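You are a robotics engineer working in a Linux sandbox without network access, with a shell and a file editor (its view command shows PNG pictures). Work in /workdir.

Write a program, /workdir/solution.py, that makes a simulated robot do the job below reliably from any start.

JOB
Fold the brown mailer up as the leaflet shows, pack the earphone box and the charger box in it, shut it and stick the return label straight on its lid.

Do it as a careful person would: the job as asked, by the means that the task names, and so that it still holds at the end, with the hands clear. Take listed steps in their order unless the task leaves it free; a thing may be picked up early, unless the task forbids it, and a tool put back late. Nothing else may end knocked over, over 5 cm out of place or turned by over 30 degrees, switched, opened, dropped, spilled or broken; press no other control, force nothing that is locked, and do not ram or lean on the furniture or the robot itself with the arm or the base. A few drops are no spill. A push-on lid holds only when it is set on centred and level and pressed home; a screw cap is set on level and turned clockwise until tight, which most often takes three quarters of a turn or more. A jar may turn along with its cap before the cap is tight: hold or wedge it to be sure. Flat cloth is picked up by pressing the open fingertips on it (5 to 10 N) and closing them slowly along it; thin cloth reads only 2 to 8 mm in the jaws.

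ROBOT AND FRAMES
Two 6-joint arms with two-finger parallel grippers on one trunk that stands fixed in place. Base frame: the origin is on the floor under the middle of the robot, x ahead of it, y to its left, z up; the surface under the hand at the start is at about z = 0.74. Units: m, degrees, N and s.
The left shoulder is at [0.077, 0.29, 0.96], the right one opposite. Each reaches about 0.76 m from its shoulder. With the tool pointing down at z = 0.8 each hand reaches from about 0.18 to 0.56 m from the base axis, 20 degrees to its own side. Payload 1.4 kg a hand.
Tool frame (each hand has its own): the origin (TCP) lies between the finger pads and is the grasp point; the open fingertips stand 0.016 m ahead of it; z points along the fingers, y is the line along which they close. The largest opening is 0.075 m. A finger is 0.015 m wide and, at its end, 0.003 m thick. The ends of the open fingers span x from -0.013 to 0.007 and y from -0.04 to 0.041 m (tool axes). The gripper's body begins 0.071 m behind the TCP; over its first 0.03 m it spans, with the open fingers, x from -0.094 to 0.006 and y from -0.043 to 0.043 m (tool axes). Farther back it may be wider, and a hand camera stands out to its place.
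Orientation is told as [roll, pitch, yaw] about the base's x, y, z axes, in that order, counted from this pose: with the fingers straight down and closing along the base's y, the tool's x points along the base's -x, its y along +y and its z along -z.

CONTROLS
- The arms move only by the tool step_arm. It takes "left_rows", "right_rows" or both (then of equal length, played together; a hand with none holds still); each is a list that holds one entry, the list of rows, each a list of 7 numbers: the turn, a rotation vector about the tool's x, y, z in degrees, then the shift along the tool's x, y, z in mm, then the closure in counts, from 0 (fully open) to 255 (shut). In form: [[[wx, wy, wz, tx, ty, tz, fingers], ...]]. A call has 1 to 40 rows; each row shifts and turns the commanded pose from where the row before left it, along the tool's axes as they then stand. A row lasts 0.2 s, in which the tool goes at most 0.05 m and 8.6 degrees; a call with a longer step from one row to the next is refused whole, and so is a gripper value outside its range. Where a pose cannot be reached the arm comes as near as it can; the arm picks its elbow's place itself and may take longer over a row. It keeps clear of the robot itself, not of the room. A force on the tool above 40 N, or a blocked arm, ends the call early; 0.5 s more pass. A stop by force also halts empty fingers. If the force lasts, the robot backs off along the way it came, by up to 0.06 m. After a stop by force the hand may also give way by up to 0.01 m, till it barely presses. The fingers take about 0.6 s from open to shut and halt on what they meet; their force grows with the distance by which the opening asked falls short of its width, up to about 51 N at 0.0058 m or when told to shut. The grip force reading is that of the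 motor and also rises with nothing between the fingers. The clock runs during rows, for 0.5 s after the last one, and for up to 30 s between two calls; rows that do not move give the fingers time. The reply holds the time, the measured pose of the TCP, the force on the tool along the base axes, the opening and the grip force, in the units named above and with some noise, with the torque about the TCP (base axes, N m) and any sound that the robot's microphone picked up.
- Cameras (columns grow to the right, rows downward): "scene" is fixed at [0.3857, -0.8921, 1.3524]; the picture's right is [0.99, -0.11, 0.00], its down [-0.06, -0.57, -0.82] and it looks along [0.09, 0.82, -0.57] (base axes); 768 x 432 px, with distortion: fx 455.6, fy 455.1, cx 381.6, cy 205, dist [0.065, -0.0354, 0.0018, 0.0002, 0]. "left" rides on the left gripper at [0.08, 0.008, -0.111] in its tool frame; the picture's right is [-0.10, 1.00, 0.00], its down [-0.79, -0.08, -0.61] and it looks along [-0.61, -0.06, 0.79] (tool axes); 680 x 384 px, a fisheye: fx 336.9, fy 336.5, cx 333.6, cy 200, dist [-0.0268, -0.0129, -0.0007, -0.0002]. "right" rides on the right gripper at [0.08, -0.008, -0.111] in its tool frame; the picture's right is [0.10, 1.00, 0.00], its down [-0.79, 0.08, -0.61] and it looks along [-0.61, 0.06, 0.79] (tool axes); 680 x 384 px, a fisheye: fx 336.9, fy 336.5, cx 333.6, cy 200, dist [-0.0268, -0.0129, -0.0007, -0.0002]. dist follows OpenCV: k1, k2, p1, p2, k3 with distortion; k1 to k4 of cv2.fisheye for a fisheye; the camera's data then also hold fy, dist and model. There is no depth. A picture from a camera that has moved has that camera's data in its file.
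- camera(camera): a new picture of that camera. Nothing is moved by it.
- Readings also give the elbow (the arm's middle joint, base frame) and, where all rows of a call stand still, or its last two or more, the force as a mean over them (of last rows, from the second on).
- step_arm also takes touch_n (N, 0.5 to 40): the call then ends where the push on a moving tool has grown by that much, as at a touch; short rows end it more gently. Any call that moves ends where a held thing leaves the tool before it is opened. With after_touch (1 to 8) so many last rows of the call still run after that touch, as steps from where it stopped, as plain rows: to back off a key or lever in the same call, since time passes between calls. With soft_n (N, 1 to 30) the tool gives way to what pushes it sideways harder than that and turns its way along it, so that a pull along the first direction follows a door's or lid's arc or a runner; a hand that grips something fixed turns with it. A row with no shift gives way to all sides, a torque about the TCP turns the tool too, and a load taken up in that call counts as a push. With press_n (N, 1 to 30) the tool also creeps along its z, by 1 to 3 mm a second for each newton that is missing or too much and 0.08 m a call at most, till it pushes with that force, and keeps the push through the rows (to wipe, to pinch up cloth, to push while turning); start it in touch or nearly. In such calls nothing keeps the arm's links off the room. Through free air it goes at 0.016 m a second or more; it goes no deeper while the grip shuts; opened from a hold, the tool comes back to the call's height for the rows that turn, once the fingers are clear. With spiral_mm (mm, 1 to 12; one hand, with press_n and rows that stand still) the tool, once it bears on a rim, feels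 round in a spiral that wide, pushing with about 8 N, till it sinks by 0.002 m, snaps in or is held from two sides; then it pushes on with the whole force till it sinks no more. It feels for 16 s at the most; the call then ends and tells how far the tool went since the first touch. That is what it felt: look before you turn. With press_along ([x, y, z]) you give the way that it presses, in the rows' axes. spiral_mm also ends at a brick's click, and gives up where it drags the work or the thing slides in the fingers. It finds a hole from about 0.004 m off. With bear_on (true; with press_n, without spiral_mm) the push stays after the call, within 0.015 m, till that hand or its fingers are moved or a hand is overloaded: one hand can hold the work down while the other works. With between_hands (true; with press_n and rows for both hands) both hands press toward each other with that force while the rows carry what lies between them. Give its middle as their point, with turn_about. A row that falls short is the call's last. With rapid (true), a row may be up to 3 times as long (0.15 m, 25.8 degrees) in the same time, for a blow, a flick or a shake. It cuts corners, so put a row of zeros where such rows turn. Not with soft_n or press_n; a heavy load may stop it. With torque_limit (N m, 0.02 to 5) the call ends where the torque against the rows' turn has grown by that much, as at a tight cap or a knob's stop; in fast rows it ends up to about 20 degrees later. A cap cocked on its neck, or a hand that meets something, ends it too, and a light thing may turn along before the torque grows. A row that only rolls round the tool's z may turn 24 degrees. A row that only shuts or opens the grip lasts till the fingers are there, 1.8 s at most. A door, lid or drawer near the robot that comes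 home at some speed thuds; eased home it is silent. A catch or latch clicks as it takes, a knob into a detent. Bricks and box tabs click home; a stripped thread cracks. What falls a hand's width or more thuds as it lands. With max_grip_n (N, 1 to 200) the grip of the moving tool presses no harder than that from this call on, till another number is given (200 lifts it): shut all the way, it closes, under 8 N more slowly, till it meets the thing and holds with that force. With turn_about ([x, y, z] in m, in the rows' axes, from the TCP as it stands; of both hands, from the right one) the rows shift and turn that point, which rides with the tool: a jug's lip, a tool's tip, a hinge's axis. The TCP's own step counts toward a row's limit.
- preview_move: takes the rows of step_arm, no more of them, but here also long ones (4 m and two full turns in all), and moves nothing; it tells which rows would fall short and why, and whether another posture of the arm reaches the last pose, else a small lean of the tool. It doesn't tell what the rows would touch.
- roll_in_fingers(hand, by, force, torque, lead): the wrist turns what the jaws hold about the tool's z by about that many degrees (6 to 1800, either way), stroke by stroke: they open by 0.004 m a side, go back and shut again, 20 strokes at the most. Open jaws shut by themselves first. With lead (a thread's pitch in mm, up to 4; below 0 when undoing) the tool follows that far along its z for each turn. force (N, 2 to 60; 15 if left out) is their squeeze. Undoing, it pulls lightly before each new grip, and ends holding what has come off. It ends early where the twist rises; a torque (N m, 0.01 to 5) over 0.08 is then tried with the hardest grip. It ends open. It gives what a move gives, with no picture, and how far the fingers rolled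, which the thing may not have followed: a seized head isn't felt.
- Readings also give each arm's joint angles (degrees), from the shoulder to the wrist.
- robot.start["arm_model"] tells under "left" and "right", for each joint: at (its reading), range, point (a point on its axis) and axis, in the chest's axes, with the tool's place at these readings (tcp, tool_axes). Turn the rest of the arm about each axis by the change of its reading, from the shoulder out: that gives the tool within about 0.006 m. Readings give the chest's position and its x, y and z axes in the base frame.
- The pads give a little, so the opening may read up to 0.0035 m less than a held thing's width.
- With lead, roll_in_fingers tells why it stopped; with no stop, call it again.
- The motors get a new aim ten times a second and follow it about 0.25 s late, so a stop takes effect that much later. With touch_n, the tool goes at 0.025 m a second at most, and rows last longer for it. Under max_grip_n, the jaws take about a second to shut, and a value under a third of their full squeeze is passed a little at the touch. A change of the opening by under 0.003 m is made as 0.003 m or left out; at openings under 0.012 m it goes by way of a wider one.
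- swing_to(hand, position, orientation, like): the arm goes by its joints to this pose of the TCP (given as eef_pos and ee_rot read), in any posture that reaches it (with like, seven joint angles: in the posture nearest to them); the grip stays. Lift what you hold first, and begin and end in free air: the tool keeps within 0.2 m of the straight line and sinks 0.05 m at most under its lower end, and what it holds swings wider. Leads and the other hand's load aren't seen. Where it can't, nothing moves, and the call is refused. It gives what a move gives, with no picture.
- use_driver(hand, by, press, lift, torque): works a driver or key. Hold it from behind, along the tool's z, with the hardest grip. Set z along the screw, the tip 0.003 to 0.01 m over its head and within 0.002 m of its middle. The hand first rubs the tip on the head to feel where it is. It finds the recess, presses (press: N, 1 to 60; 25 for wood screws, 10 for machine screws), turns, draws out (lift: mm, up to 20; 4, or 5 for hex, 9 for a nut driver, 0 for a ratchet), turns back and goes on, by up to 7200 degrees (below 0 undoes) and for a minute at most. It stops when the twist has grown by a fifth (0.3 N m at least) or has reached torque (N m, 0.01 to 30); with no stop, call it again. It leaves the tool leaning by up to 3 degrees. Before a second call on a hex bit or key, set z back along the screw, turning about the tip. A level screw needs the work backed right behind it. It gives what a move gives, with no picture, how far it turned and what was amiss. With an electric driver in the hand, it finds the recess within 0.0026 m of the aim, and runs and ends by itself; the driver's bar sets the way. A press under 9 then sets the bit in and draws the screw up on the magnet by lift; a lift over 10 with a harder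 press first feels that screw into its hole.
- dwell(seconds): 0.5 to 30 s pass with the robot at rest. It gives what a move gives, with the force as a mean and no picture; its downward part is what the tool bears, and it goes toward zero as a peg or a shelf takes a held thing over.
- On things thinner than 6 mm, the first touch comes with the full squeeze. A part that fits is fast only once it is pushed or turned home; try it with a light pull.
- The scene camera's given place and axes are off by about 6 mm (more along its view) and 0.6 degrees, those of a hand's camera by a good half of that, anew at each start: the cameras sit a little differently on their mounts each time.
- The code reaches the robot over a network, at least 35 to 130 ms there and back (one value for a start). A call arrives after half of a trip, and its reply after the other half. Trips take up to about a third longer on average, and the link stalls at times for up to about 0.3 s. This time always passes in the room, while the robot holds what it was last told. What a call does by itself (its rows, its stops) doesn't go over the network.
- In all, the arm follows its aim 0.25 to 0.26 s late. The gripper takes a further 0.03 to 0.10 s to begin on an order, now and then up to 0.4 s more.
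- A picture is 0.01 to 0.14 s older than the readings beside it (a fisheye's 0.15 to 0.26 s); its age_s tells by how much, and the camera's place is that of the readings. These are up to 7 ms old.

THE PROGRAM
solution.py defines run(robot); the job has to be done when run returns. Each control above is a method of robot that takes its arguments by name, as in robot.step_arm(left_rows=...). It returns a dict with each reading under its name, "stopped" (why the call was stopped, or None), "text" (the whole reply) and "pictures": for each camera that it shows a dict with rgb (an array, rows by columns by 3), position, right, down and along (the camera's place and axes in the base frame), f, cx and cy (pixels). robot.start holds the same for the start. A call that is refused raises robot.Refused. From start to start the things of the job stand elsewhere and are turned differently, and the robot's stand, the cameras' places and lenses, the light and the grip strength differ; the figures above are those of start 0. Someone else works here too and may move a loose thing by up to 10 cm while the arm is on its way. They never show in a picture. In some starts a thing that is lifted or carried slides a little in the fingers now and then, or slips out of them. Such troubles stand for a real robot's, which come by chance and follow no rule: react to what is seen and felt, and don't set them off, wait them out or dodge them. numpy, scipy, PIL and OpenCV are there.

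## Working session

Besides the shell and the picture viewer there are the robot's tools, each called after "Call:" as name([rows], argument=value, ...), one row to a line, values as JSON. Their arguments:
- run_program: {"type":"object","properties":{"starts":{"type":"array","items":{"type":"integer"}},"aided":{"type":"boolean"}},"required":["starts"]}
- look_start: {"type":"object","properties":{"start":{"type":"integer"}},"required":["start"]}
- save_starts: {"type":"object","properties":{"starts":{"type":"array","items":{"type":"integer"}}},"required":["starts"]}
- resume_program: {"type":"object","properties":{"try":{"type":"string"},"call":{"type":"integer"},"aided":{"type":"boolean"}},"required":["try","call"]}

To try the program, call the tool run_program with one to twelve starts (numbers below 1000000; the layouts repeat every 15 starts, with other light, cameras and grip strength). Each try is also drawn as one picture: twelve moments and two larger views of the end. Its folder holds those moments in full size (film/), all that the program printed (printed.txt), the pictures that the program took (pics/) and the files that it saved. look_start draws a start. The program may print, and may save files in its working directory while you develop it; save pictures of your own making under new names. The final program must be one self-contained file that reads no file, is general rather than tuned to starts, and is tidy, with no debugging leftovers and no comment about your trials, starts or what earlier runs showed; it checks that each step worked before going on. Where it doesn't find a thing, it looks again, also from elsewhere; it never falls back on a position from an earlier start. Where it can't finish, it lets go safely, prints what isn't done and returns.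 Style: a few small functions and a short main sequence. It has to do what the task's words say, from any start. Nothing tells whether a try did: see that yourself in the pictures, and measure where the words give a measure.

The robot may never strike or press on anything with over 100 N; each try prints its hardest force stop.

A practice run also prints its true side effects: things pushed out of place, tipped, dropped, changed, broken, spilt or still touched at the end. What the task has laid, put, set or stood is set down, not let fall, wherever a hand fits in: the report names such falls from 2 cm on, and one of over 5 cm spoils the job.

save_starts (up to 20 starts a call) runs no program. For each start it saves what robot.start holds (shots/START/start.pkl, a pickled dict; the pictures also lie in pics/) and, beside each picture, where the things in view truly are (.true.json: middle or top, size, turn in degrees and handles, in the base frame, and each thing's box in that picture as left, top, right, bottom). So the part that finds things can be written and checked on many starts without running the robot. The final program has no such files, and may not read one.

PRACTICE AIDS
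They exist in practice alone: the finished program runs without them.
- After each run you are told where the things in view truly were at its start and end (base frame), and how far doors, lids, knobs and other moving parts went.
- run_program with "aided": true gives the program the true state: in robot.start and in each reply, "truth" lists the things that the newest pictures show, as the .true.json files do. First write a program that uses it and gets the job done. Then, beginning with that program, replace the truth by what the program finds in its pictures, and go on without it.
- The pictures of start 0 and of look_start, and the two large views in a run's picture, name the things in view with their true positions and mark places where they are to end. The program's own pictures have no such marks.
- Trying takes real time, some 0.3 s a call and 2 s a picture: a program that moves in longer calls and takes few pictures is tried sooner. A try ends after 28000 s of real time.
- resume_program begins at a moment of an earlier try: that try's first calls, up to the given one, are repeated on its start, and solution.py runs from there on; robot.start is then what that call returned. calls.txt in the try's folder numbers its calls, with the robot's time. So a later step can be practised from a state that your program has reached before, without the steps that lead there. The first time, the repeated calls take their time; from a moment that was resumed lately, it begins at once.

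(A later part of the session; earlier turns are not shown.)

Call:
run_program(starts=[1032,1033,1034,1035,1036,1037,1038,1043,1044,1056])

```text
start 1032: the program ran to its end; ended at 1037 s after 680 calls; force stops 1, the hardest at 40 N; side effects: none; picture: runs/090_start1032/film.png
truly, at the start (base frame, m): brown mailer middle [0.357, -0.269, 0.741], turned -105.0 degrees; earphone box middle [0.309, 0.036, 0.749], turned -179.0 degrees; brown mailer inside top [0.361, -0.27, 0.743], turned -105.0 degrees; charger box middle [0.291, 0.173, 0.75], turned 126.0 degrees; return label middle [0.413, 0.158, 0.815], turned -84.0 degrees; brown mailer front wall middle [0.27, -0.246, 0.741], turned to 0.0 degrees (shut 90.0, open 0.0); brown mailer left front ear middle [0.301, -0.135, 0.741], turned to -0.0 degrees (shut 90.0, open 0.0); brown mailer left outer wall middle [0.39, -0.147, 0.741], turned to -0.0 degrees (shut 90.0, open 0.0); brown mailer left wall top middle [0.399, -0.111, 0.741], turned to 0.0 degrees (shut 90.0, open 0.0); brown mailer back wall middle [0.444, -0.293, 0.741], turned to -0.0 degrees (shut 90.0, open 0.0); brown mailer left inner wall middle [0.409, -0.076, 0.741], turned to 0.0 degrees (shut 90.0, open 0.0); brown mailer left back ear middle [0.472, -0.181, 0.741], turned to 0.0 degrees (shut 90.0, open 0.0); brown mailer right front ear middle [0.241, -0.358, 0.741], turned to -0.0 degrees (shut 90.0, open 0.0); brown mailer right outer wall middle [0.324, -0.392, 0.741], turned to -0.0 degrees (shut 90.0, open 0.0); label feeder middle [0.453, 0.162, 0.777], turned -84.0 degrees; brown mailer right back ear middle [0.413, -0.403, 0.741], turned to 0.0 degrees (shut 90.0, open 0.0)
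truly, at the end (base frame, m): brown mailer middle [0.393, -0.068, 0.741], turned -101.0 degrees; return label middle [0.383, -0.092, 0.808], turned -101.0 degrees; brown mailer right wall top middle [0.376, -0.156, 0.809], turned to 80.7 degrees (shut 90.0, open 0.0); brown mailer right outer wall middle [0.375, -0.159, 0.775], turned to 89.7 degrees (shut 90.0, open 0.0); brown mailer right lid wing middle [0.38, -0.143, 0.782], turned to 103.1 degrees (shut 90.0, open 0.0); label feeder middle [0.453, 0.162, 0.777], turned -84.0 degrees; brown mailer lid middle [0.394, -0.068, 0.806], turned to 91.5 degrees (shut 90.0, open 0.0); green day flag middle [0.582, 0.343, 0.77], turned -90.0 degrees; brown mailer front wall middle [0.337, -0.057, 0.775], turned to 89.4 degrees (shut 90.0, open 0.0); brown mailer tuck flap middle [0.34, -0.057, 0.774], turned to 88.1 degrees (shut 90.0, open 0.0); orange day flag middle [0.582, 0.405, 0.77], turned -90.0 degrees; brown mailer back wall middle [0.448, -0.079, 0.775], turned to 90.9 degrees (shut 90.0, open 0.0); brown mailer left wall top middle [0.411, 0.021, 0.809], turned to 84.0 degrees (shut 90.0, open 0.0); purple day flag middle [0.582, 0.467, 0.77], turned -90.0 degrees; brown mailer left outer wall middle [0.411, 0.024, 0.775], turned to 89.6 degrees (shut 90.0, open 0.0); brown mailer left inner wall middle [0.41, 0.017, 0.776], turned to 95.4 degrees (shut 90.0, open 0.0)
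truly, parts that move: brown mailer front wall turns from 90 (shut) to 0 (open) degrees: 0 at the start, 0 to 159.3 on the way, 89.4 at the end; brown mailer left front ear turns from 90 (shut) to 0 (open) degrees: -0 at the start, -61.5 to 165.3 on the way, 89.5 at the end; brown mailer left outer wall turns from 90 (shut) to 0 (open) degrees: -0 at the start, -0.3 to 90.4 on the way, 89.6 at the end; brown mailer left wall top turns from 90 (shut) to 0 (open) degrees: 0 at the start, -0.6 to 99.2 on the way, 84 at the end; brown mailer back wall turns from 90 (shut) to 0 (open) degrees: -0 at the start, -0 to 146.1 on the way, 90.9 at the end; brown mailer left inner wall turns from 90 (shut) to 0 (open) degrees: 0 at the start, 0 to 110.4 on the way, 95.4 at the end; brown mailer left back ear turns from 90 (shut) to 0 (open) degrees: 0 at the start, -19.2 to 171.7 on the way, 89.5 at the end; brown mailer right front ear turns from 90 (shut) to 0 (open) degrees: -0 at the start, -61.5 to 172 on the way, 89.5 at the end

start 1033: the program ran to its end; ended at 514 s after 340 calls; force stops 0; side effects: none; picture: runs/090_start1033/film.png
truly, at the start (base frame, m): brown mailer middle [0.267, -0.1, 0.741], turned -60.0 degrees; earphone box middle [0.33, 0.166, 0.749], turned 152.0 degrees; brown mailer inside top [0.27, -0.098, 0.743], turned -60.0 degrees; charger box middle [0.274, 0.266, 0.75], turned 148.0 degrees; return label middle [0.49, 0.195, 0.815], turned -73.0 degrees; brown mailer back wall middle [0.345, -0.055, 0.741], turned to -0.0 degrees (shut 90.0, open 0.0); brown mailer left outer wall middle [0.204, 0.011, 0.741], turned to -0.0 degrees (shut 90.0, open 0.0); brown mailer left back ear middle [0.287, 0.044, 0.741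], turned to 0.0 degrees (shut 90.0, open 0.0); brown mailer front wall middle [0.189, -0.144, 0.741], turned to 0.0 degrees (shut 90.0, open 0.0); brown mailer left wall top middle [0.186, 0.043, 0.741], turned to 0.0 degrees (shut 90.0, open 0.0); brown mailer left front ear middle [0.133, -0.043, 0.741], turned to -0.0 degrees (shut 90.0, open 0.0); brown mailer right outer wall middle [0.329, -0.21, 0.741], turned to -0.0 degrees (shut 90.0, open 0.0); brown mailer lid middle [0.422, -0.011, 0.741], turned to -0.0 degrees (shut 90.0, open 0.0); brown mailer right back ear middle [0.401, -0.156, 0.741], turned to 0.0 degrees (shut 90.0, open 0.0); brown mailer left inner wall middle [0.168, 0.074, 0.741], turned to 0.0 degrees (shut 90.0, open 0.0); brown mailer left lid wing middle [0.369, 0.081, 0.741], turned to 0.0 degrees (shut 90.0, open 0.0)
truly, at the end (base frame, m): brown mailer middle [0.341, -0.196, 0.742], turned -90.0 degrees; earphone box middle [0.384, 0.28, 0.749], turned -179.0 degrees; brown mailer inside top [0.345, -0.196, 0.743], turned -90.0 degrees; charger box middle [0.274, 0.266, 0.75], turned 148.0 degrees; return label middle [0.49, 0.195, 0.815], turned -73.0 degrees; brown mailer right inner wall middle [0.339, -0.396, 0.742], turned to 0.0 degrees (shut 90.0, open 0.0); brown mailer right wall top middle [0.339, -0.36, 0.742], turned to 0.1 degrees (shut 90.0, open 0.0); brown mailer right outer wall middle [0.34, -0.323, 0.742], turned to 0.1 degrees (shut 90.0, open 0.0); brown mailer right front ear middle [0.251, -0.31, 0.743], turned to 0.4 degrees (shut 90.0, open 0.0); green day flag middle [0.532, 0.393, 0.77], turned -90.0 degrees; brown mailer right back ear middle [0.427, -0.311, 0.75], turned to 0.1 degrees (shut 90.0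, open 0.0); label feeder middle [0.529, 0.207, 0.777], turned -73.0 degrees; orange day flag middle [0.532, 0.455, 0.77], turned -90.0 degrees; brown mailer right lid wing middle [0.514, -0.304, 0.773], turned to 0.2 degrees (shut 90.0, open 0.0); purple day flag middle [0.532, 0.517, 0.77], turned -90.0 degrees; flag stand middle [0.572, 0.455, 0.751], turned -90.0 degrees
truly, parts that move: brown mailer back wall turns from 90 (shut) to 0 (open) degrees: -0 at the start, -0 to 47 on the way, 15.1 at the end; brown mailer left outer wall turns from 90 (shut) to 0 (open) degrees: -0 at the start, -0.7 to 0.1 on the way, 0.1 at the end; brown mailer left back ear turns from 90 (shut) to 0 (open) degrees: 0 at the start, 0 to 0.3 on the way, 0.2 at the end; brown mailer front wall turns from 90 (shut) to 0 (open) degrees: 0 at the start, 0 to 0.6 on the way, 0 at the end; brown mailer left wall top turns from 90 (shut) to 0 (open) degrees: 0 at the start, -0.5 to 0.3 on the way, -0.4 at the end; brown mailer left front ear turns from 90 (shut) to 0 (open) degrees: -0 at the start, -0 to 0.1 on the way, 0 at the end; brown mailer right outer wall turns from 90 (shut) to 0 (open) degrees: -0 at the start, -0 to 0.2 on the way, 0.1 at the end; brown mailer lid turns from 90 (shut) to 0 (open) degrees: -0 at the start, -0.2 to 0.3 on the way, -0.2 at the end
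gave up: crease the front wall the front wall does not come up

start 1034: the program ran to its end; ended at 757 s after 513 calls; force stops 0; side effects: none; picture: runs/090_start1034/film.png
truly, at the start (base frame, m): brown mailer middle [0.425, -0.273, 0.741], turned -68.0 degrees; earphone box middle [0.393, 0.068, 0.749], turned 163.0 degrees; brown mailer inside top [0.429, -0.272, 0.743], turned -68.0 degrees; charger box middle [0.495, 0.078, 0.75], turned 115.0 degrees; return label middle [0.678, 0.036, 0.815], turned -88.0 degrees; brown mailer front wall middle [0.342, -0.307, 0.741], turned to 0.0 degrees (shut 90.0, open 0.0); brown mailer left front ear middle [0.299, -0.201, 0.741], turned to -0.0 degrees (shut 90.0, open 0.0); brown mailer left outer wall middle [0.377, -0.156, 0.741], turned to -0.0 degrees (shut 90.0, open 0.0); brown mailer left wall top middle [0.363, -0.122, 0.741], turned to 0.0 degrees (shut 90.0, open 0.0); brown mailer right front ear middle [0.387, -0.413, 0.741], turned to -0.0 degrees (shut 90.0, open 0.0); brown mailer left inner wall middle [0.349, -0.088, 0.741], turned to 0.0 degrees (shut 90.0, open 0.0); brown mailer left back ear middle [0.463, -0.133, 0.741], turned to 0.0 degrees (shut 90.0, open 0.0); brown mailer back wall middle [0.508, -0.239, 0.741], turned to -0.0 degrees (shut 90.0, open 0.0); brown mailer right outer wall middle [0.474, -0.39, 0.741], turned to -0.0 degrees (shut 90.0, open 0.0); brown mailer right wall top middle [0.488, -0.425, 0.741], turned to 0.0 degrees (shut 90.0, open 0.0); brown mailer right back ear middle [0.551, -0.346, 0.741], turned to 0.0 degrees (shut 90.0, open 0.0)
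truly, at the end (base frame, m): brown mailer middle [0.413, -0.074, 0.741], turned -105.0 degrees; earphone box middle [0.413, -0.103, 0.752], turned 164.0 degrees; return label middle [0.411, -0.092, 0.808], turned -103.0 degrees; brown mailer right wall top middle [0.39, -0.161, 0.809], turned to 80.8 degrees (shut 90.0, open 0.0); brown mailer right outer wall middle [0.389, -0.165, 0.775], turned to 89.7 degrees (shut 90.0, open 0.0); brown mailer right inner wall middle [0.391, -0.158, 0.777], turned to 98.5 degrees (shut 90.0, open 0.0); brown mailer right lid wing middle [0.395, -0.148, 0.782], turned to 103.1 degrees (shut 90.0, open 0.0); brown mailer lid middle [0.413, -0.074, 0.806], turned to 91.4 degrees (shut 90.0, open 0.0); brown mailer front wall middle [0.358, -0.06, 0.775], turned to 89.4 degrees (shut 90.0, open 0.0); brown mailer tuck flap middle [0.361, -0.061, 0.774], turned to 88.2 degrees (shut 90.0, open 0.0); brown mailer back wall middle [0.467, -0.088, 0.775], turned to 91.0 degrees (shut 90.0, open 0.0); brown mailer left wall top middle [0.436, 0.013, 0.809], turned to 82.1 degrees (shut 90.0, open 0.0); brown mailer left outer wall middle [0.436, 0.016, 0.775], turned to 89.6 degrees (shut 90.0, open 0.0); brown mailer left inner wall middle [0.435, 0.009, 0.776], turned to 97.2 degrees (shut 90.0, open 0.0); brown mailer left lid wing middle [0.434, 0.001, 0.782], turned to 99.1 degrees (shut 90.0, open 0.0); orange day flag middle [0.682, 0.355, 0.77], turned -90.0 degrees
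truly, parts that move: brown mailer front wall turns from 90 (shut) to 0 (open) degrees: 0 at the start, 0 to 158.7 on the way, 89.4 at the end; brown mailer left front ear turns from 90 (shut) to 0 (open) degrees: -0 at the start, -59.5 to 162 on the way, 89.5 at the end; brown mailer left outer wall turns from 90 (shut) to 0 (open) degrees: -0 at the start, -1.1 to 90.4 on the way, 89.6 at the end; brown mailer left wall top turns from 90 (shut) to 0 (open) degrees: 0 at the start, -0.6 to 99.1 on the way, 82.1 at the end; brown mailer right front ear turns from 90 (shut) to 0 (open) degrees: -0 at the start, -59.5 to 168.6 on the way, 89.5 at the end; brown mailer left inner wall turns from 90 (shut) to 0 (open) degrees: 0 at the start, 0 to 110.8 on the way, 97.2 at the end; brown mailer left back ear turns from 90 (shut) to 0 (open) degrees: 0 at the start, -18.8 to 172 on the way, 89.5 at the end; brown mailer back wall turns from 90 (shut) to 0 (open) degrees: -0 at the start, -0 to 146 on the way, 91 at the end

start 1035: the program ran to its end; ended at 839 s after 556 calls; force stops 0; side effects: none; picture: runs/090_start1035/film.png
truly, at the start (base frame, m): brown mailer middle [0.408, -0.189, 0.741], turned -163.0 degrees; earphone box middle [0.379, 0.149, 0.749], turned -128.0 degrees; brown mailer inside top [0.41, -0.192, 0.743], turned -163.0 degrees; charger box middle [0.389, 0.008, 0.75], turned 146.0 degrees; return label middle [0.587, 0.131, 0.815], turned -89.0 degrees; brown mailer right outer wall middle [0.287, -0.226, 0.741], turned to -0.0 degrees (shut 90.0, open 0.0); brown mailer right wall top middle [0.252, -0.236, 0.741], turned to -0.0 degrees (shut 90.0, open 0.0); brown mailer right front ear middle [0.273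, -0.137, 0.741], turned to -0.0 degrees (shut 90.0, open 0.0); brown mailer right back ear middle [0.324, -0.307, 0.741], turned to 0.0 degrees (shut 90.0, open 0.0); brown mailer front wall middle [0.382, -0.103, 0.741], turned to 0.0 degrees (shut 90.0, open 0.0); brown mailer back wall middle [0.435, -0.275, 0.741], turned to -0.0 degrees (shut 90.0, open 0.0); brown mailer right inner wall middle [0.217, -0.247, 0.741], turned to -0.0 degrees (shut 90.0, open 0.0); brown mailer right lid wing middle [0.358, -0.39, 0.741], turned to 0.0 degrees (shut 90.0, open 0.0); brown mailer lid middle [0.46, -0.359, 0.741], turned to -0.0 degrees (shut 90.0, open 0.0); brown mailer left outer wall middle [0.53, -0.152, 0.741], turned to -0.0 degrees (shut 90.0, open 0.0); brown mailer left front ear middle [0.493, -0.07, 0.741], turned to -0.0 degrees (shut 90.0, open 0.0)
truly, at the end (base frame, m): brown mailer middle [0.389, -0.075, 0.741], turned -103.0 degrees; return label middle [0.385, -0.095, 0.808], turned -103.0 degrees; brown mailer right wall top middle [0.368, -0.162, 0.809], turned to 80.9 degrees (shut 90.0, open 0.0); brown mailer right outer wall middle [0.368, -0.166, 0.775], turned to 89.7 degrees (shut 90.0, open 0.0); brown mailer right inner wall middle [0.369, -0.159, 0.777], turned to 98.4 degrees (shut 90.0, open 0.0); brown mailer right lid wing middle [0.373, -0.149, 0.782], turned to 103.1 degrees (shut 90.0, open 0.0); brown mailer lid middle [0.39, -0.075, 0.806], turned to 91.5 degrees (shut 90.0, open 0.0); brown mailer front wall middle [0.334, -0.062, 0.775], turned to 89.4 degrees (shut 90.0, open 0.0); brown mailer tuck flap middle [0.337, -0.062, 0.774], turned to 88.2 degrees (shut 90.0, open 0.0); brown mailer back wall middle [0.444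, -0.088, 0.775], turned to 91.0 degrees (shut 90.0, open 0.0); brown mailer left wall top middle [0.41, 0.013, 0.809], turned to 80.9 degrees (shut 90.0, open 0.0); orange day flag middle [0.632, 0.355, 0.77], turned -90.0 degrees; brown mailer left outer wall middle [0.411, 0.016, 0.775], turned to 89.7 degrees (shut 90.0, open 0.0); green day flag middle [0.632, 0.293, 0.77], turned -90.0 degrees; brown mailer left inner wall middle [0.409, 0.009, 0.777], turned to 98.4 degrees (shut 90.0, open 0.0); purple day flag middle [0.632, 0.417, 0.77], turned -90.0 degrees
truly, parts that move: brown mailer right outer wall turns from 90 (shut) to 0 (open) degrees: -0 at the start, -0.3 to 90.4 on the way, 89.7 at the end; brown mailer right wall top turns from 90 (shut) to 0 (open) degrees: -0 at the start, -0.1 to 99.4 on the way, 80.9 at the end; brown mailer right front ear turns from 90 (shut) to 0 (open) degrees: -0 at the start, -65.9 to 169 on the way, 89.5 at the end; brown mailer right back ear turns from 90 (shut) to 0 (open) degrees: 0 at the start, -18.7 to 172 on the way, 89.5 at the end; brown mailer front wall turns from 90 (shut) to 0 (open) degrees: 0 at the start, 0 to 160.8 on the way, 89.4 at the end; brown mailer back wall turns from 90 (shut) to 0 (open) degrees: -0 at the start, -0.1 to 145.9 on the way, 91 at the end; brown mailer right inner wall turns from 90 (shut) to 0 (open) degrees: -0 at the start, -0 to 108.8 on the way, 98.4 at the end; brown mailer right lid wing turns from 90 (shut) to 0 (open) degrees: 0 at the start, -0.2 to 172 on the way, 103.1 at the end

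start 1036: the program ran to its end; ended at 769 s after 513 calls; force stops 0; side effects: none; picture: runs/090_start1036/film.png
truly, at the start (base frame, m): brown mailer middle [0.421, -0.155, 0.741], turned -119.0 degrees; earphone box middle [0.441, 0.123, 0.749], turned 139.0 degrees; brown mailer inside top [0.424, -0.157, 0.743], turned -119.0 degrees; charger box middle [0.536, 0.212, 0.75], turned 85.0 degrees; return label middle [0.625, 0.112, 0.815], turned -64.0 degrees; brown mailer front wall middle [0.343, -0.112, 0.741], turned to 0.0 degrees (shut 90.0, open 0.0); brown mailer right front ear middle [0.288, -0.213, 0.741], turned to -0.0 degrees (shut 90.0, open 0.0); brown mailer right outer wall middle [0.359, -0.266, 0.741], turned to -0.0 degrees (shut 90.0, open 0.0); brown mailer right wall top middle [0.341, -0.299, 0.741], turned to 0.0 degrees (shut 90.0, open 0.0); brown mailer back wall middle [0.5, -0.199, 0.741], turned to -0.0 degrees (shut 90.0, open 0.0); brown mailer right back ear middle [0.442, -0.299, 0.741], turned to 0.0 degrees (shut 90.0, open 0.0); brown mailer right inner wall middle [0.324, -0.33, 0.741], turned to 0.0 degrees (shut 90.0, open 0.0); brown mailer left front ear middle [0.399, -0.012, 0.741], turned to -0.0 degrees (shut 90.0, open 0.0); brown mailer left outer wall middle [0.483, -0.044, 0.741], turned to -0.0 degrees (shut 90.0, open 0.0); brown mailer left back ear middle [0.554, -0.098, 0.741], turned to 0.0 degrees (shut 90.0, open 0.0); brown mailer left wall top middle [0.501, -0.012, 0.741], turned to 0.0 degrees (shut 90.0, open 0.0)
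truly, at the end (base frame, m): brown mailer middle [0.399, -0.081, 0.741], turned -103.0 degrees; earphone box middle [0.399, -0.109, 0.752], turned 167.0 degrees; return label middle [0.398, -0.101, 0.808], turned -102.0 degrees; brown mailer right wall top middle [0.378, -0.169, 0.809], turned to 80.8 degrees (shut 90.0, open 0.0); brown mailer right outer wall middle [0.378, -0.172, 0.775], turned to 89.7 degrees (shut 90.0, open 0.0); brown mailer right inner wall middle [0.379, -0.165, 0.777], turned to 98.5 degrees (shut 90.0, open 0.0); brown mailer right lid wing middle [0.383, -0.156, 0.782], turned to 103.1 degrees (shut 90.0, open 0.0); brown mailer lid middle [0.399, -0.081, 0.806], turned to 91.4 degrees (shut 90.0, open 0.0); brown mailer front wall middle [0.343, -0.068, 0.775], turned to 89.4 degrees (shut 90.0, open 0.0); brown mailer tuck flap middle [0.346, -0.069, 0.774], turned to 88.2 degrees (shut 90.0, open 0.0); brown mailer back wall middle [0.453, -0.093, 0.775], turned to 91.0 degrees (shut 90.0, open 0.0); brown mailer left wall top middle [0.419, 0.007, 0.809], turned to 81.3 degrees (shut 90.0, open 0.0); brown mailer left outer wall middle [0.419, 0.01, 0.775], turned to 89.6 degrees (shut 90.0, open 0.0); brown mailer left inner wall middle [0.418, 0.003, 0.777], turned to 98.0 degrees (shut 90.0, open 0.0); brown mailer left lid wing middle [0.417, -0.005, 0.782], turned to 99.3 degrees (shut 90.0, open 0.0); green day flag middle [0.682, 0.393, 0.77], turned -90.0 degrees
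truly, parts that move: brown mailer front wall turns from 90 (shut) to 0 (open) degrees: 0 at the start, 0 to 162 on the way, 89.4 at the end; brown mailer right front ear turns from 90 (shut) to 0 (open) degrees: -0 at the start, -71.5 to 172 on the way, 89.5 at the end; brown mailer right outer wall turns from 90 (shut) to 0 (open) degrees: -0 at the start, -0.1 to 90.4 on the way, 89.7 at the end; brown mailer right wall top turns from 90 (shut) to 0 (open) degrees: 0 at the start, -0.2 to 99.2 on the way, 80.8 at the end; brown mailer back wall turns from 90 (shut) to 0 (open) degrees: -0 at the start, -0 to 145.9 on the way, 91 at the end; brown mailer right back ear turns from 90 (shut) to 0 (open) degrees: 0 at the start, -18.7 to 171.9 on the way, 89.5 at the end; brown mailer right inner wall turns from 90 (shut) to 0 (open) degrees: 0 at the start, 0 to 106.9 on the way, 98.5 at the end; brown mailer left front ear turns from 90 (shut) to 0 (open) degrees: -0 at the start, -71.5 to 165 on the way, 89.5 at the end

start 1037: the program ran to its end; ended at 840 s after 554 calls; force stops 0; side effects: none; picture: runs/090_start1037/film.png
truly, at the start (base frame, m): brown mailer middle [0.476, -0.173, 0.741], turned -176.0 degrees; earphone box middle [0.359, 0.197, 0.749], turned 2.0 degrees; brown mailer inside top [0.477, -0.177, 0.743], turned -176.0 degrees; charger box middle [0.368, 0.036, 0.75], turned 29.0 degrees; return label middle [0.52, 0.122, 0.815], turned -121.0 degrees; brown mailer right wall top middle [0.313, -0.185, 0.741], turned to -0.0 degrees (shut 90.0, open 0.0); brown mailer right inner wall middle [0.277, -0.187, 0.741], turned to -0.0 degrees (shut 90.0, open 0.0); brown mailer right outer wall middle [0.35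, -0.182, 0.741], turned to -0.0 degrees (shut 90.0, open 0.0); brown mailer right front ear middle [0.355, -0.093, 0.741], turned to -0.0 degrees (shut 90.0, open 0.0); brown mailer right back ear middle [0.368, -0.27, 0.741], turned to 0.0 degrees (shut 90.0, open 0.0); brown mailer front wall middle [0.47, -0.083, 0.741], turned to 0.0 degrees (shut 90.0, open 0.0); brown mailer back wall middle [0.483, -0.263, 0.741], turned to -0.0 degrees (shut 90.0, open 0.0); brown mailer right lid wing middle [0.383, -0.359, 0.741], turned to 0.0 degrees (shut 90.0, open 0.0); brown mailer lid middle [0.49, -0.351, 0.741], turned to -0.0 degrees (shut 90.0, open 0.0); brown mailer left front ear middle [0.585, -0.076, 0.741], turned to -0.0 degrees (shut 90.0, open 0.0); brown mailer left outer wall middle [0.603, -0.163, 0.741], turned to -0.0 degrees (shut 90.0, open 0.0)
truly, at the end (base frame, m): brown mailer middle [0.386, -0.04, 0.741], turned -96.0 degrees; return label middle [0.381, -0.059, 0.808], turned -97.0 degrees; brown mailer right wall top middle [0.377, -0.129, 0.809], turned to 80.9 degrees (shut 90.0, open 0.0); brown mailer right outer wall middle [0.376, -0.133, 0.775], turned to 89.7 degrees (shut 90.0, open 0.0); brown mailer right inner wall middle [0.377, -0.125, 0.777], turned to 98.4 degrees (shut 90.0, open 0.0); brown mailer right lid wing middle [0.38, -0.116, 0.782], turned to 103.0 degrees (shut 90.0, open 0.0); brown mailer left wall top middle [0.396, 0.05, 0.809], turned to 81.4 degrees (shut 90.0, open 0.0); brown mailer left front ear middle [0.365, 0.053, 0.774], turned to 89.5 degrees (shut 90.0, open 0.0); brown mailer lid middle [0.387, -0.04, 0.806], turned to 91.4 degrees (shut 90.0, open 0.0); brown mailer left outer wall middle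 [0.396, 0.053, 0.775], turned to 89.6 degrees (shut 90.0, open 0.0); brown mailer left inner wall middle [0.396, 0.046, 0.777], turned to 97.9 degrees (shut 90.0, open 0.0); brown mailer left lid wing middle [0.396, 0.038, 0.782], turned to 99.6 degrees (shut 90.0, open 0.0); brown mailer front wall middle [0.33, -0.033, 0.775], turned to 89.4 degrees (shut 90.0, open 0.0); brown mailer tuck flap middle [0.333, -0.034, 0.774], turned to 88.2 degrees (shut 90.0, open 0.0); brown mailer back wall middle [0.442, -0.046, 0.775], turned to 91.0 degrees (shut 90.0, open 0.0); label feeder middle [0.555, 0.101, 0.777], turned -121.0 degrees
truly, parts that move: brown mailer right wall top turns from 90 (shut) to 0 (open) degrees: -0 at the start, -0.1 to 99 on the way, 80.9 at the end; brown mailer right inner wall turns from 90 (shut) to 0 (open) degrees: -0 at the start, -0 to 100.1 on the way, 98.4 at the end; brown mailer right outer wall turns from 90 (shut) to 0 (open) degrees: -0 at the start, -0.1 to 90.4 on the way, 89.7 at the end; brown mailer right front ear turns from 90 (shut) to 0 (open) degrees: -0 at the start, -66.3 to 172 on the way, 89.5 at the end; brown mailer right back ear turns from 90 (shut) to 0 (open) degrees: 0 at the start, -19.4 to 172 on the way, 89.5 at the end; brown mailer front wall turns from 90 (shut) to 0 (open) degrees: 0 at the start, 0 to 160.9 on the way, 89.4 at the end; brown mailer back wall turns from 90 (shut) to 0 (open) degrees: -0 at the start, -0.1 to 146.1 on the way, 91 at the end; brown mailer right lid wing turns from 90 (shut) to 0 (open) degrees: 0 at the start, -0.7 to 172 on the way, 103 at the end

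start 1038: the program ran to its end; ended at 949 s after 610 calls; force stops 0; side effects: none; picture: runs/090_start1038/film.png
truly, at the start (base frame, m): brown mailer middle [0.429, -0.144, 0.741], turned -165.0 degrees; earphone box middle [0.317, 0.134, 0.749], turned 61.0 degrees; brown mailer inside top [0.43, -0.148, 0.743], turned -165.0 degrees; charger box middle [0.433, 0.066, 0.75], turned 119.0 degrees; return label middle [0.537, 0.072, 0.815], turned -86.0 degrees; brown mailer right outer wall middle [0.306, -0.177, 0.741], turned to -0.0 degrees (shut 90.0, open 0.0); brown mailer right back ear middle [0.341, -0.259, 0.741], turned to 0.0 degrees (shut 90.0, open 0.0); brown mailer right wall top middle [0.271, -0.186, 0.741], turned to -0.0 degrees (shut 90.0, open 0.0); brown mailer right inner wall middle [0.236, -0.195, 0.741], turned to -0.0 degrees (shut 90.0, open 0.0); brown mailer right front ear middle [0.295, -0.088, 0.741], turned to -0.0 degrees (shut 90.0, open 0.0); brown mailer back wall middle [0.452, -0.231, 0.741], turned to -0.0 degrees (shut 90.0, open 0.0); brown mailer front wall middle [0.406, -0.058, 0.741], turned to 0.0 degrees (shut 90.0, open 0.0); brown mailer right lid wing middle [0.372, -0.344, 0.741], turned to 0.0 degrees (shut 90.0, open 0.0); brown mailer lid middle [0.475, -0.317, 0.741], turned to -0.0 degrees (shut 90.0, open 0.0); brown mailer left back ear middle [0.563, -0.2, 0.741], turned to 0.0 degrees (shut 90.0, open 0.0); brown mailer left outer wall middle [0.552, -0.112, 0.741], turned to -0.0 degrees (shut 90.0, open 0.0)
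truly, at the end (base frame, m): brown mailer middle [0.401, -0.056, 0.741], turned -103.0 degrees; earphone box middle [0.4, -0.083, 0.752], turned -14.0 degrees; return label middle [0.398, -0.078, 0.808], turned -103.0 degrees; brown mailer right wall top middle [0.38, -0.144, 0.809], turned to 81.4 degrees (shut 90.0, open 0.0); brown mailer right outer wall middle [0.379, -0.147, 0.775], turned to 89.6 degrees (shut 90.0, open 0.0); brown mailer right lid wing middle [0.385, -0.13, 0.782], turned to 103.1 degrees (shut 90.0, open 0.0); brown mailer lid middle [0.401, -0.056, 0.806], turned to 91.5 degrees (shut 90.0, open 0.0); brown mailer front wall middle [0.345, -0.043, 0.775], turned to 89.4 degrees (shut 90.0, open 0.0); brown mailer tuck flap middle [0.348, -0.043, 0.774], turned to 88.1 degrees (shut 90.0, open 0.0); brown mailer back wall middle [0.455, -0.069, 0.775], turned to 90.9 degrees (shut 90.0, open 0.0); brown mailer left wall top middle [0.421, 0.032, 0.809], turned to 81.8 degrees (shut 90.0, open 0.0); brown mailer left outer wall middle [0.422, 0.035, 0.775], turned to 89.6 degrees (shut 90.0, open 0.0); brown mailer left inner wall middle [0.421, 0.028, 0.777], turned to 97.5 degrees (shut 90.0, open 0.0); green day flag middle [0.632, 0.343, 0.77], turned -90.0 degrees; brown mailer left lid wing middle [0.42, 0.019, 0.782], turned to 100.0 degrees (shut 90.0, open 0.0); orange day flag middle [0.632, 0.405, 0.77], turned -90.0 degrees
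truly, parts that move: brown mailer right outer wall turns from 90 (shut) to 0 (open) degrees: -0 at the start, -1.2 to 90.4 on the way, 89.6 at the end; brown mailer right back ear turns from 90 (shut) to 0 (open) degrees: 0 at the start, -19.1 to 172 on the way, 89.5 at the end; brown mailer right wall top turns from 90 (shut) to 0 (open) degrees: -0 at the start, -0.1 to 99.1 on the way, 81.4 at the end; brown mailer right inner wall turns from 90 (shut) to 0 (open) degrees: -0 at the start, -0 to 109.7 on the way, 97.9 at the end; brown mailer right front ear turns from 90 (shut) to 0 (open) degrees: -0 at the start, -67.7 to 172 on the way, 89.5 at the end; brown mailer back wall turns from 90 (shut) to 0 (open) degrees: -0 at the start, -0 to 146 on the way, 90.9 at the end; brown mailer front wall turns from 90 (shut) to 0 (open) degrees: 0 at the start, 0 to 161.3 on the way, 89.4 at the end; brown mailer right lid wing turns from 90 (shut) to 0 (open) degrees: 0 at the start, -0.3 to 172 on the way, 103.1 at the end

start 1043: the program ran to its end; ended at 738 s after 498 calls; force stops 0; side effects: none; picture: runs/090_start1043/film.png
truly, at the start (base frame, m): brown mailer middle [0.346, -0.119, 0.741], turned -91.0 degrees; earphone box middle [0.285, 0.273, 0.749], turned 2.0 degrees; brown mailer inside top [0.35, -0.119, 0.743], turned -91.0 degrees; charger box middle [0.406, 0.283, 0.75], turned -30.0 degrees; return label middle [0.547, 0.166, 0.815], turned -59.0 degrees; brown mailer front wall middle [0.256, -0.118, 0.741], turned to 0.0 degrees (shut 90.0, open 0.0); brown mailer left front ear middle [0.259, -0.003, 0.741], turned to -0.0 degrees (shut 90.0, open 0.0); brown mailer left outer wall middle [0.347, 0.008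, 0.741], turned to -0.0 degrees (shut 90.0, open 0.0); brown mailer left inner wall middle [0.348, 0.081, 0.741], turned to 0.0 degrees (shut 90.0, open 0.0); brown mailer left wall top middle [0.348, 0.045, 0.741], turned to 0.0 degrees (shut 90.0, open 0.0); brown mailer right front ear middle [0.257, -0.233, 0.741], turned to -0.0 degrees (shut 90.0, open 0.0); brown mailer left back ear middle [0.436, -0.005, 0.741], turned to 0.0 degrees (shut 90.0, open 0.0); brown mailer back wall middle [0.436, -0.12, 0.741], turned to -0.0 degrees (shut 90.0, open 0.0); brown mailer right outer wall middle [0.345, -0.246, 0.741], turned to -0.0 degrees (shut 90.0, open 0.0); brown mailer right wall top middle [0.345, -0.283, 0.741], turned to 0.0 degrees (shut 90.0, open 0.0); brown mailer right back ear middle [0.434, -0.235, 0.741], turned to 0.0 degrees (shut 90.0, open 0.0)
truly, at the end (base frame, m): brown mailer middle [0.365, -0.063, 0.741], turned -98.0 degrees; return label middle [0.354, -0.086, 0.808], turned -97.0 degrees; brown mailer right wall top middle [0.352, -0.152, 0.809], turned to 81.3 degrees (shut 90.0, open 0.0); brown mailer right outer wall middle [0.352, -0.155, 0.775], turned to 89.6 degrees (shut 90.0, open 0.0); brown mailer right inner wall middle [0.353, -0.148, 0.777], turned to 98.1 degrees (shut 90.0, open 0.0); brown mailer right lid wing middle [0.356, -0.139, 0.782], turned to 102.9 degrees (shut 90.0, open 0.0); brown mailer lid middle [0.365, -0.063, 0.806], turned to 91.5 degrees (shut 90.0, open 0.0); brown mailer front wall middle [0.309, -0.055, 0.775], turned to 89.4 degrees (shut 90.0, open 0.0); brown mailer tuck flap middle [0.312, -0.055, 0.774], turned to 88.1 degrees (shut 90.0, open 0.0); brown mailer left wall top middle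 [0.377, 0.027, 0.809], turned to 81.2 degrees (shut 90.0, open 0.0); brown mailer back wall middle [0.42, -0.07, 0.775], turned to 90.9 degrees (shut 90.0, open 0.0); green day flag middle [0.582, 0.443, 0.77], turned -90.0 degrees; brown mailer left outer wall middle [0.378, 0.03, 0.775], turned to 89.7 degrees (shut 90.0, open 0.0); brown mailer left inner wall middle [0.377, 0.023, 0.777], turned to 98.2 degrees (shut 90.0, open 0.0); label feeder middle [0.582, 0.187, 0.777], turned -59.0 degrees; brown mailer left lid wing middle [0.377, 0.014, 0.782], turned to 99.4 degrees (shut 90.0, open 0.0)
truly, parts that move: brown mailer front wall turns from 90 (shut) to 0 (open) degrees: 0 at the start, 0 to 162.5 on the way, 89.4 at the end; brown mailer left front ear turns from 90 (shut) to 0 (open) degrees: -0 at the start, -73.7 to 165.6 on the way, 89.5 at the end; brown mailer left outer wall turns from 90 (shut) to 0 (open) degrees: -0 at the start, -0.8 to 90.4 on the way, 89.7 at the end; brown mailer left inner wall turns from 90 (shut) to 0 (open) degrees: 0 at the start, 0 to 111.1 on the way, 98.2 at the end; brown mailer left wall top turns from 90 (shut) to 0 (open) degrees: 0 at the start, -0.6 to 99.4 on the way, 81.2 at the end; brown mailer right front ear turns from 90 (shut) to 0 (open) degrees: -0 at the start, -73.7 to 171.5 on the way, 89.5 at the end; brown mailer left back ear turns from 90 (shut) to 0 (open) degrees: 0 at the start, -20.3 to 172 on the way, 89.5 at the end; brown mailer back wall turns from 90 (shut) to 0 (open) degrees: -0 at the start, -0 to 146.6 on the way, 90.9 at the end

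start 1044: the program ran to its end; ended at 818 s after 558 calls; force stops 0; side effects: none; picture: runs/090_start1044/film.png
truly, at the start (base frame, m): brown mailer middle [0.342, -0.126, 0.741], turned -66.0 degrees; earphone box middle [0.225, 0.214, 0.749], turned -97.0 degrees; brown mailer inside top [0.345, -0.125, 0.743], turned -66.0 degrees; charger box middle [0.412, 0.144, 0.75], turned -121.0 degrees; return label middle [0.518, 0.157, 0.815], turned -102.0 degrees; brown mailer front wall middle [0.26, -0.163, 0.741], turned to 0.0 degrees (shut 90.0, open 0.0); brown mailer left front ear middle [0.213, -0.058, 0.741], turned to -0.0 degrees (shut 90.0, open 0.0); brown mailer left outer wall middle [0.289, -0.011, 0.741], turned to -0.0 degrees (shut 90.0, open 0.0); brown mailer back wall middle [0.424, -0.089, 0.741], turned to -0.0 degrees (shut 90.0, open 0.0); brown mailer right front ear middle [0.308, -0.268, 0.741], turned to -0.0 degrees (shut 90.0, open 0.0); brown mailer right outer wall middle [0.394, -0.242, 0.741], turned to -0.0 degrees (shut 90.0, open 0.0); brown mailer left wall top middle [0.274, 0.023, 0.741], turned to 0.0 degrees (shut 90.0, open 0.0); brown mailer left back ear middle [0.375, 0.015, 0.741], turned to 0.0 degrees (shut 90.0, open 0.0); brown mailer right wall top middle [0.409, -0.275, 0.741], turned to 0.0 degrees (shut 90.0, open 0.0); brown mailer right back ear middle [0.47, -0.194, 0.741], turned to 0.0 degrees (shut 90.0, open 0.0); brown mailer left inner wall middle [0.259, 0.056, 0.741], turned to 0.0 degrees (shut 90.0, open 0.0)
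truly, at the end (base frame, m): brown mailer middle [0.358, -0.043, 0.741], turned -99.0 degrees; return label middle [0.355, -0.067, 0.808], turned -99.0 degrees; brown mailer right wall top middle [0.344, -0.132, 0.809], turned to 80.8 degrees (shut 90.0, open 0.0); brown mailer right outer wall middle [0.343, -0.136, 0.775], turned to 89.7 degrees (shut 90.0, open 0.0); brown mailer right inner wall middle [0.344, -0.129, 0.777], turned to 98.5 degrees (shut 90.0, open 0.0); brown mailer right lid wing middle [0.347, -0.119, 0.782], turned to 103.1 degrees (shut 90.0, open 0.0); green day flag middle [0.532, 0.343, 0.77], turned -90.0 degrees; orange day flag middle [0.532, 0.405, 0.77], turned -90.0 degrees; purple day flag middle [0.532, 0.467, 0.77], turned -90.0 degrees; brown mailer left wall top middle [0.372, 0.046, 0.809], turned to 81.9 degrees (shut 90.0, open 0.0); brown mailer lid middle [0.358, -0.043, 0.806], turned to 91.5 degrees (shut 90.0, open 0.0); brown mailer left front ear middle [0.34, 0.051, 0.774], turned to 89.5 degrees (shut 90.0, open 0.0); brown mailer left outer wall middle [0.372, 0.049, 0.775], turned to 89.6 degrees (shut 90.0, open 0.0); brown mailer left inner wall middle [0.371, 0.042, 0.776], turned to 97.4 degrees (shut 90.0, open 0.0); brown mailer front wall middle [0.302, -0.034, 0.775], turned to 89.4 degrees (shut 90.0, open 0.0); brown mailer tuck flap middle [0.305, -0.035, 0.774], turned to 88.1 degrees (shut 90.0, open 0.0)
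truly, parts that move: brown mailer front wall turns from 90 (shut) to 0 (open) degrees: 0 at the start, 0 to 161.7 on the way, 89.4 at the end; brown mailer left front ear turns from 90 (shut) to 0 (open) degrees: -0 at the start, -69.9 to 164.6 on the way, 89.5 at the end; brown mailer left outer wall turns from 90 (shut) to 0 (open) degrees: -0 at the start, -0.6 to 90.4 on the way, 89.6 at the end; brown mailer back wall turns from 90 (shut) to 0 (open) degrees: -0 at the start, -0 to 146.3 on the way, 90.9 at the end; brown mailer right front ear turns from 90 (shut) to 0 (open) degrees: -0 at the start, -69.9 to 172 on the way, 89.5 at the end; brown mailer right outer wall turns from 90 (shut) to 0 (open) degrees: -0 at the start, -0.2 to 90.4 on the way, 89.7 at the end; brown mailer left wall top turns from 90 (shut) to 0 (open) degrees: 0 at the start, -0.5 to 99.6 on the way, 81.9 at the end; brown mailer left back ear turns from 90 (shut) to 0 (open) degrees: 0 at the start, -19.7 to 172 on the way, 89.5 at the end

start 1056: the program ran to its end; ended at 795 s after 532 calls; force stops 0; side effects: none; picture: runs/090_start1056/film.png
truly, at the start (base frame, m): brown mailer middle [0.508, -0.089, 0.741], turned 97.0 degrees; earphone box middle [0.27, 0.118, 0.749], turned -70.0 degrees; brown mailer inside top [0.504, -0.089, 0.743], turned 97.0 degrees; charger box middle [0.336, 0.248, 0.75], turned 39.0 degrees; return label middle [0.543, 0.187, 0.815], turned -68.0 degrees; brown mailer lid middle [0.331, -0.11, 0.741], turned to -0.0 degrees (shut 90.0, open 0.0); brown mailer tuck flap middle [0.247, -0.119, 0.741], turned to -0.0 degrees (shut 90.0, open 0.0); brown mailer right lid wing middle [0.318, -0.003, 0.741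], turned to 0.0 degrees (shut 90.0, open 0.0); brown mailer back wall middle [0.418, -0.099, 0.741], turned to -0.0 degrees (shut 90.0, open 0.0); brown mailer left lid wing middle [0.343, -0.216, 0.741], turned to 0.0 degrees (shut 90.0, open 0.0); brown mailer right back ear middle [0.407, 0.015, 0.741], turned to 0.0 degrees (shut 90.0, open 0.0); brown mailer left back ear middle [0.433, -0.213, 0.741], turned to 0.0 degrees (shut 90.0, open 0.0); brown mailer right outer wall middle [0.493, 0.037, 0.741], turned to -0.0 degrees (shut 90.0, open 0.0); brown mailer left outer wall middle [0.523, -0.215, 0.741], turned to -0.0 degrees (shut 90.0, open 0.0); brown mailer right wall top middle [0.489, 0.074, 0.741], turned to 0.0 degrees (shut 90.0, open 0.0); brown mailer left wall top middle [0.527, -0.252, 0.741], turned to 0.0 degrees (shut 90.0, open 0.0)
truly, at the end (base frame, m): brown mailer middle [0.356, -0.05, 0.741], turned -98.0 degrees; return label middle [0.348, -0.074, 0.808], turned -97.0 degrees; brown mailer right wall top middle [0.344, -0.14, 0.809], turned to 80.9 degrees (shut 90.0, open 0.0); brown mailer right outer wall middle [0.343, -0.143, 0.775], turned to 89.7 degrees (shut 90.0, open 0.0); brown mailer right lid wing middle [0.347, -0.126, 0.782], turned to 103.1 degrees (shut 90.0, open 0.0); brown mailer lid middle [0.356, -0.05, 0.806], turned to 91.5 degrees (shut 90.0, open 0.0); brown mailer left wall top middle [0.367, 0.039, 0.809], turned to 81.0 degrees (shut 90.0, open 0.0); green day flag middle [0.582, 0.393, 0.77], turned -90.0 degrees; brown mailer back wall middle [0.411, -0.057, 0.775], turned to 90.9 degrees (shut 90.0, open 0.0); brown mailer front wall middle [0.299, -0.043, 0.775], turned to 89.4 degrees (shut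 90.0, open 0.0); brown mailer tuck flap middle [0.302, -0.043, 0.774], turned to 88.1 degrees (shut 90.0, open 0.0); brown mailer left outer wall middle [0.368, 0.043, 0.775], turned to 89.7 degrees (shut 90.0, open 0.0); orange day flag middle [0.582, 0.455, 0.77], turned -90.0 degrees; brown mailer left inner wall middle [0.367, 0.036, 0.777], turned to 98.3 degrees (shut 90.0, open 0.0); label feeder middle [0.581, 0.202, 0.777], turned -68.0 degrees; brown mailer left lid wing middle [0.367, 0.027, 0.782], turned to 99.1 degrees (shut 90.0, open 0.0)
truly, parts that move: brown mailer lid turns from 90 (shut) to 0 (open) degrees: -0 at the start, -4.2 to 91.5 on the way, 91.5 at the end; brown mailer tuck flap turns from 90 (shut) to 0 (open) degrees: -0 at the start, -0 to 136.4 on the way, 88.1 at the end; brown mailer right lid wing turns from 90 (shut) to 0 (open) degrees: 0 at the start, 0 to 172 on the way, 103.1 at the end; brown mailer back wall turns from 90 (shut) to 0 (open) degrees: -0 at the start, -0 to 145.8 on the way, 90.9 at the end; brown mailer left lid wing turns from 90 (shut) to 0 (open) degrees: 0 at the start, -0.8 to 172 on the way, 99.1 at the end; brown mailer right back ear turns from 90 (shut) to 0 (open) degrees: 0 at the start, -18.5 to 172 on the way, 89.5 at the end; brown mailer left back ear turns from 90 (shut) to 0 (open) degrees: 0 at the start, -18.5 to 171.9 on the way, 89.5 at the end; brown mailer right outer wall turns from 90 (shut) to 0 (open) degrees: -0 at the start, -0.1 to 90.4 on the way, 89.7 at the end
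```

```bash
cd /workdir && ls && ls runs | tail -15 && cat /tmp/pr.py && wc -l core.py model.py see.py job.py plan.py ops.py main.py dev.py
```

```text
__pycache__
build.py
clear.py
core.py
dev.py
e1.py
ed.py
ends.py
final.py
ikt.py
job.py
main.py
mock.py
mock2.py
mocks.sh
model.py
mont.py
ms.py
old
ops.py
p.sh
pics
plan.py
pm.py
runs
search.py
see.py
shots
sm.sh
solution.py
st.py
start0
state
stub.py
t1.py
t10.py
t11.py
t12.py
t13.py
t14.py
t2.py
t3.py
t4.py
t5.py
t6.py
t7.py
t8.py
t9.py
top.py
tt.py
089_start1024
089_start1027
089_start1029
089_start1040
089_start1041
090_start1032
090_start1033
090_start1034
090_start1035
090_start1036
090_start1037
090_start1038
090_start1043
090_start1044
090_start1056
import glob,re
for d in sorted(glob.glob('/workdir/runs/08[3-9]_*')):
    try: L=open(d+'/log.txt').read().split('\n'); T={int(l.split()[0]):l for l in open(d+'/trace.txt') if ' r tip' in l}
    except OSError: continue
    def y(n):
        a=re.findall(r'\[([^\]]*)\]',T[n]); return float(a[0].split()[1]),float(a[1].split()[1])
    for i,l in enumerate(L):
        if l.startswith('edge'):
            n=int(l.split()[1]); j=i-1
            while ' dip ' in L[j] or 'NOTE' in L[j] or 'IK' in L[j]:
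                if ' dip ' in L[j]: first=int(L[j].split()[0]); press=re.search(r'edge \S+ (\d+)',L[j])[1]
                j-=1
            if y(n)[0]>0: continue
            nxt=[m for m in L[i+1:i+6] if m.startswith(('look','top'))]
            res=re.search(r'front (-?\d+)',nxt[1])[1] if nxt and nxt[0].startswith('top') and len(nxt)>1 and 'front' in nxt[1] else '-'
            try: print(d[-13:],press,'air %.1f'%(y(first-4)[0]-y(first-4)[1]),'land %.1f (%.1f)'%(y(first-2)[0]-y(first-2)[1],y(first-2)[0]),'closed %.1f'%y(first-1)[0],'pressed %.1f'%y(n-1)[0],'grip %.1f'%y(n)[0],'op',l.split()[-1],'->',res)
            except KeyError: pass
   306 core.py
   149 model.py
   148 see.py
   263 job.py
   384 plan.py
   813 ops.py
    55 main.py
   105 dev.py
  2223 total
```

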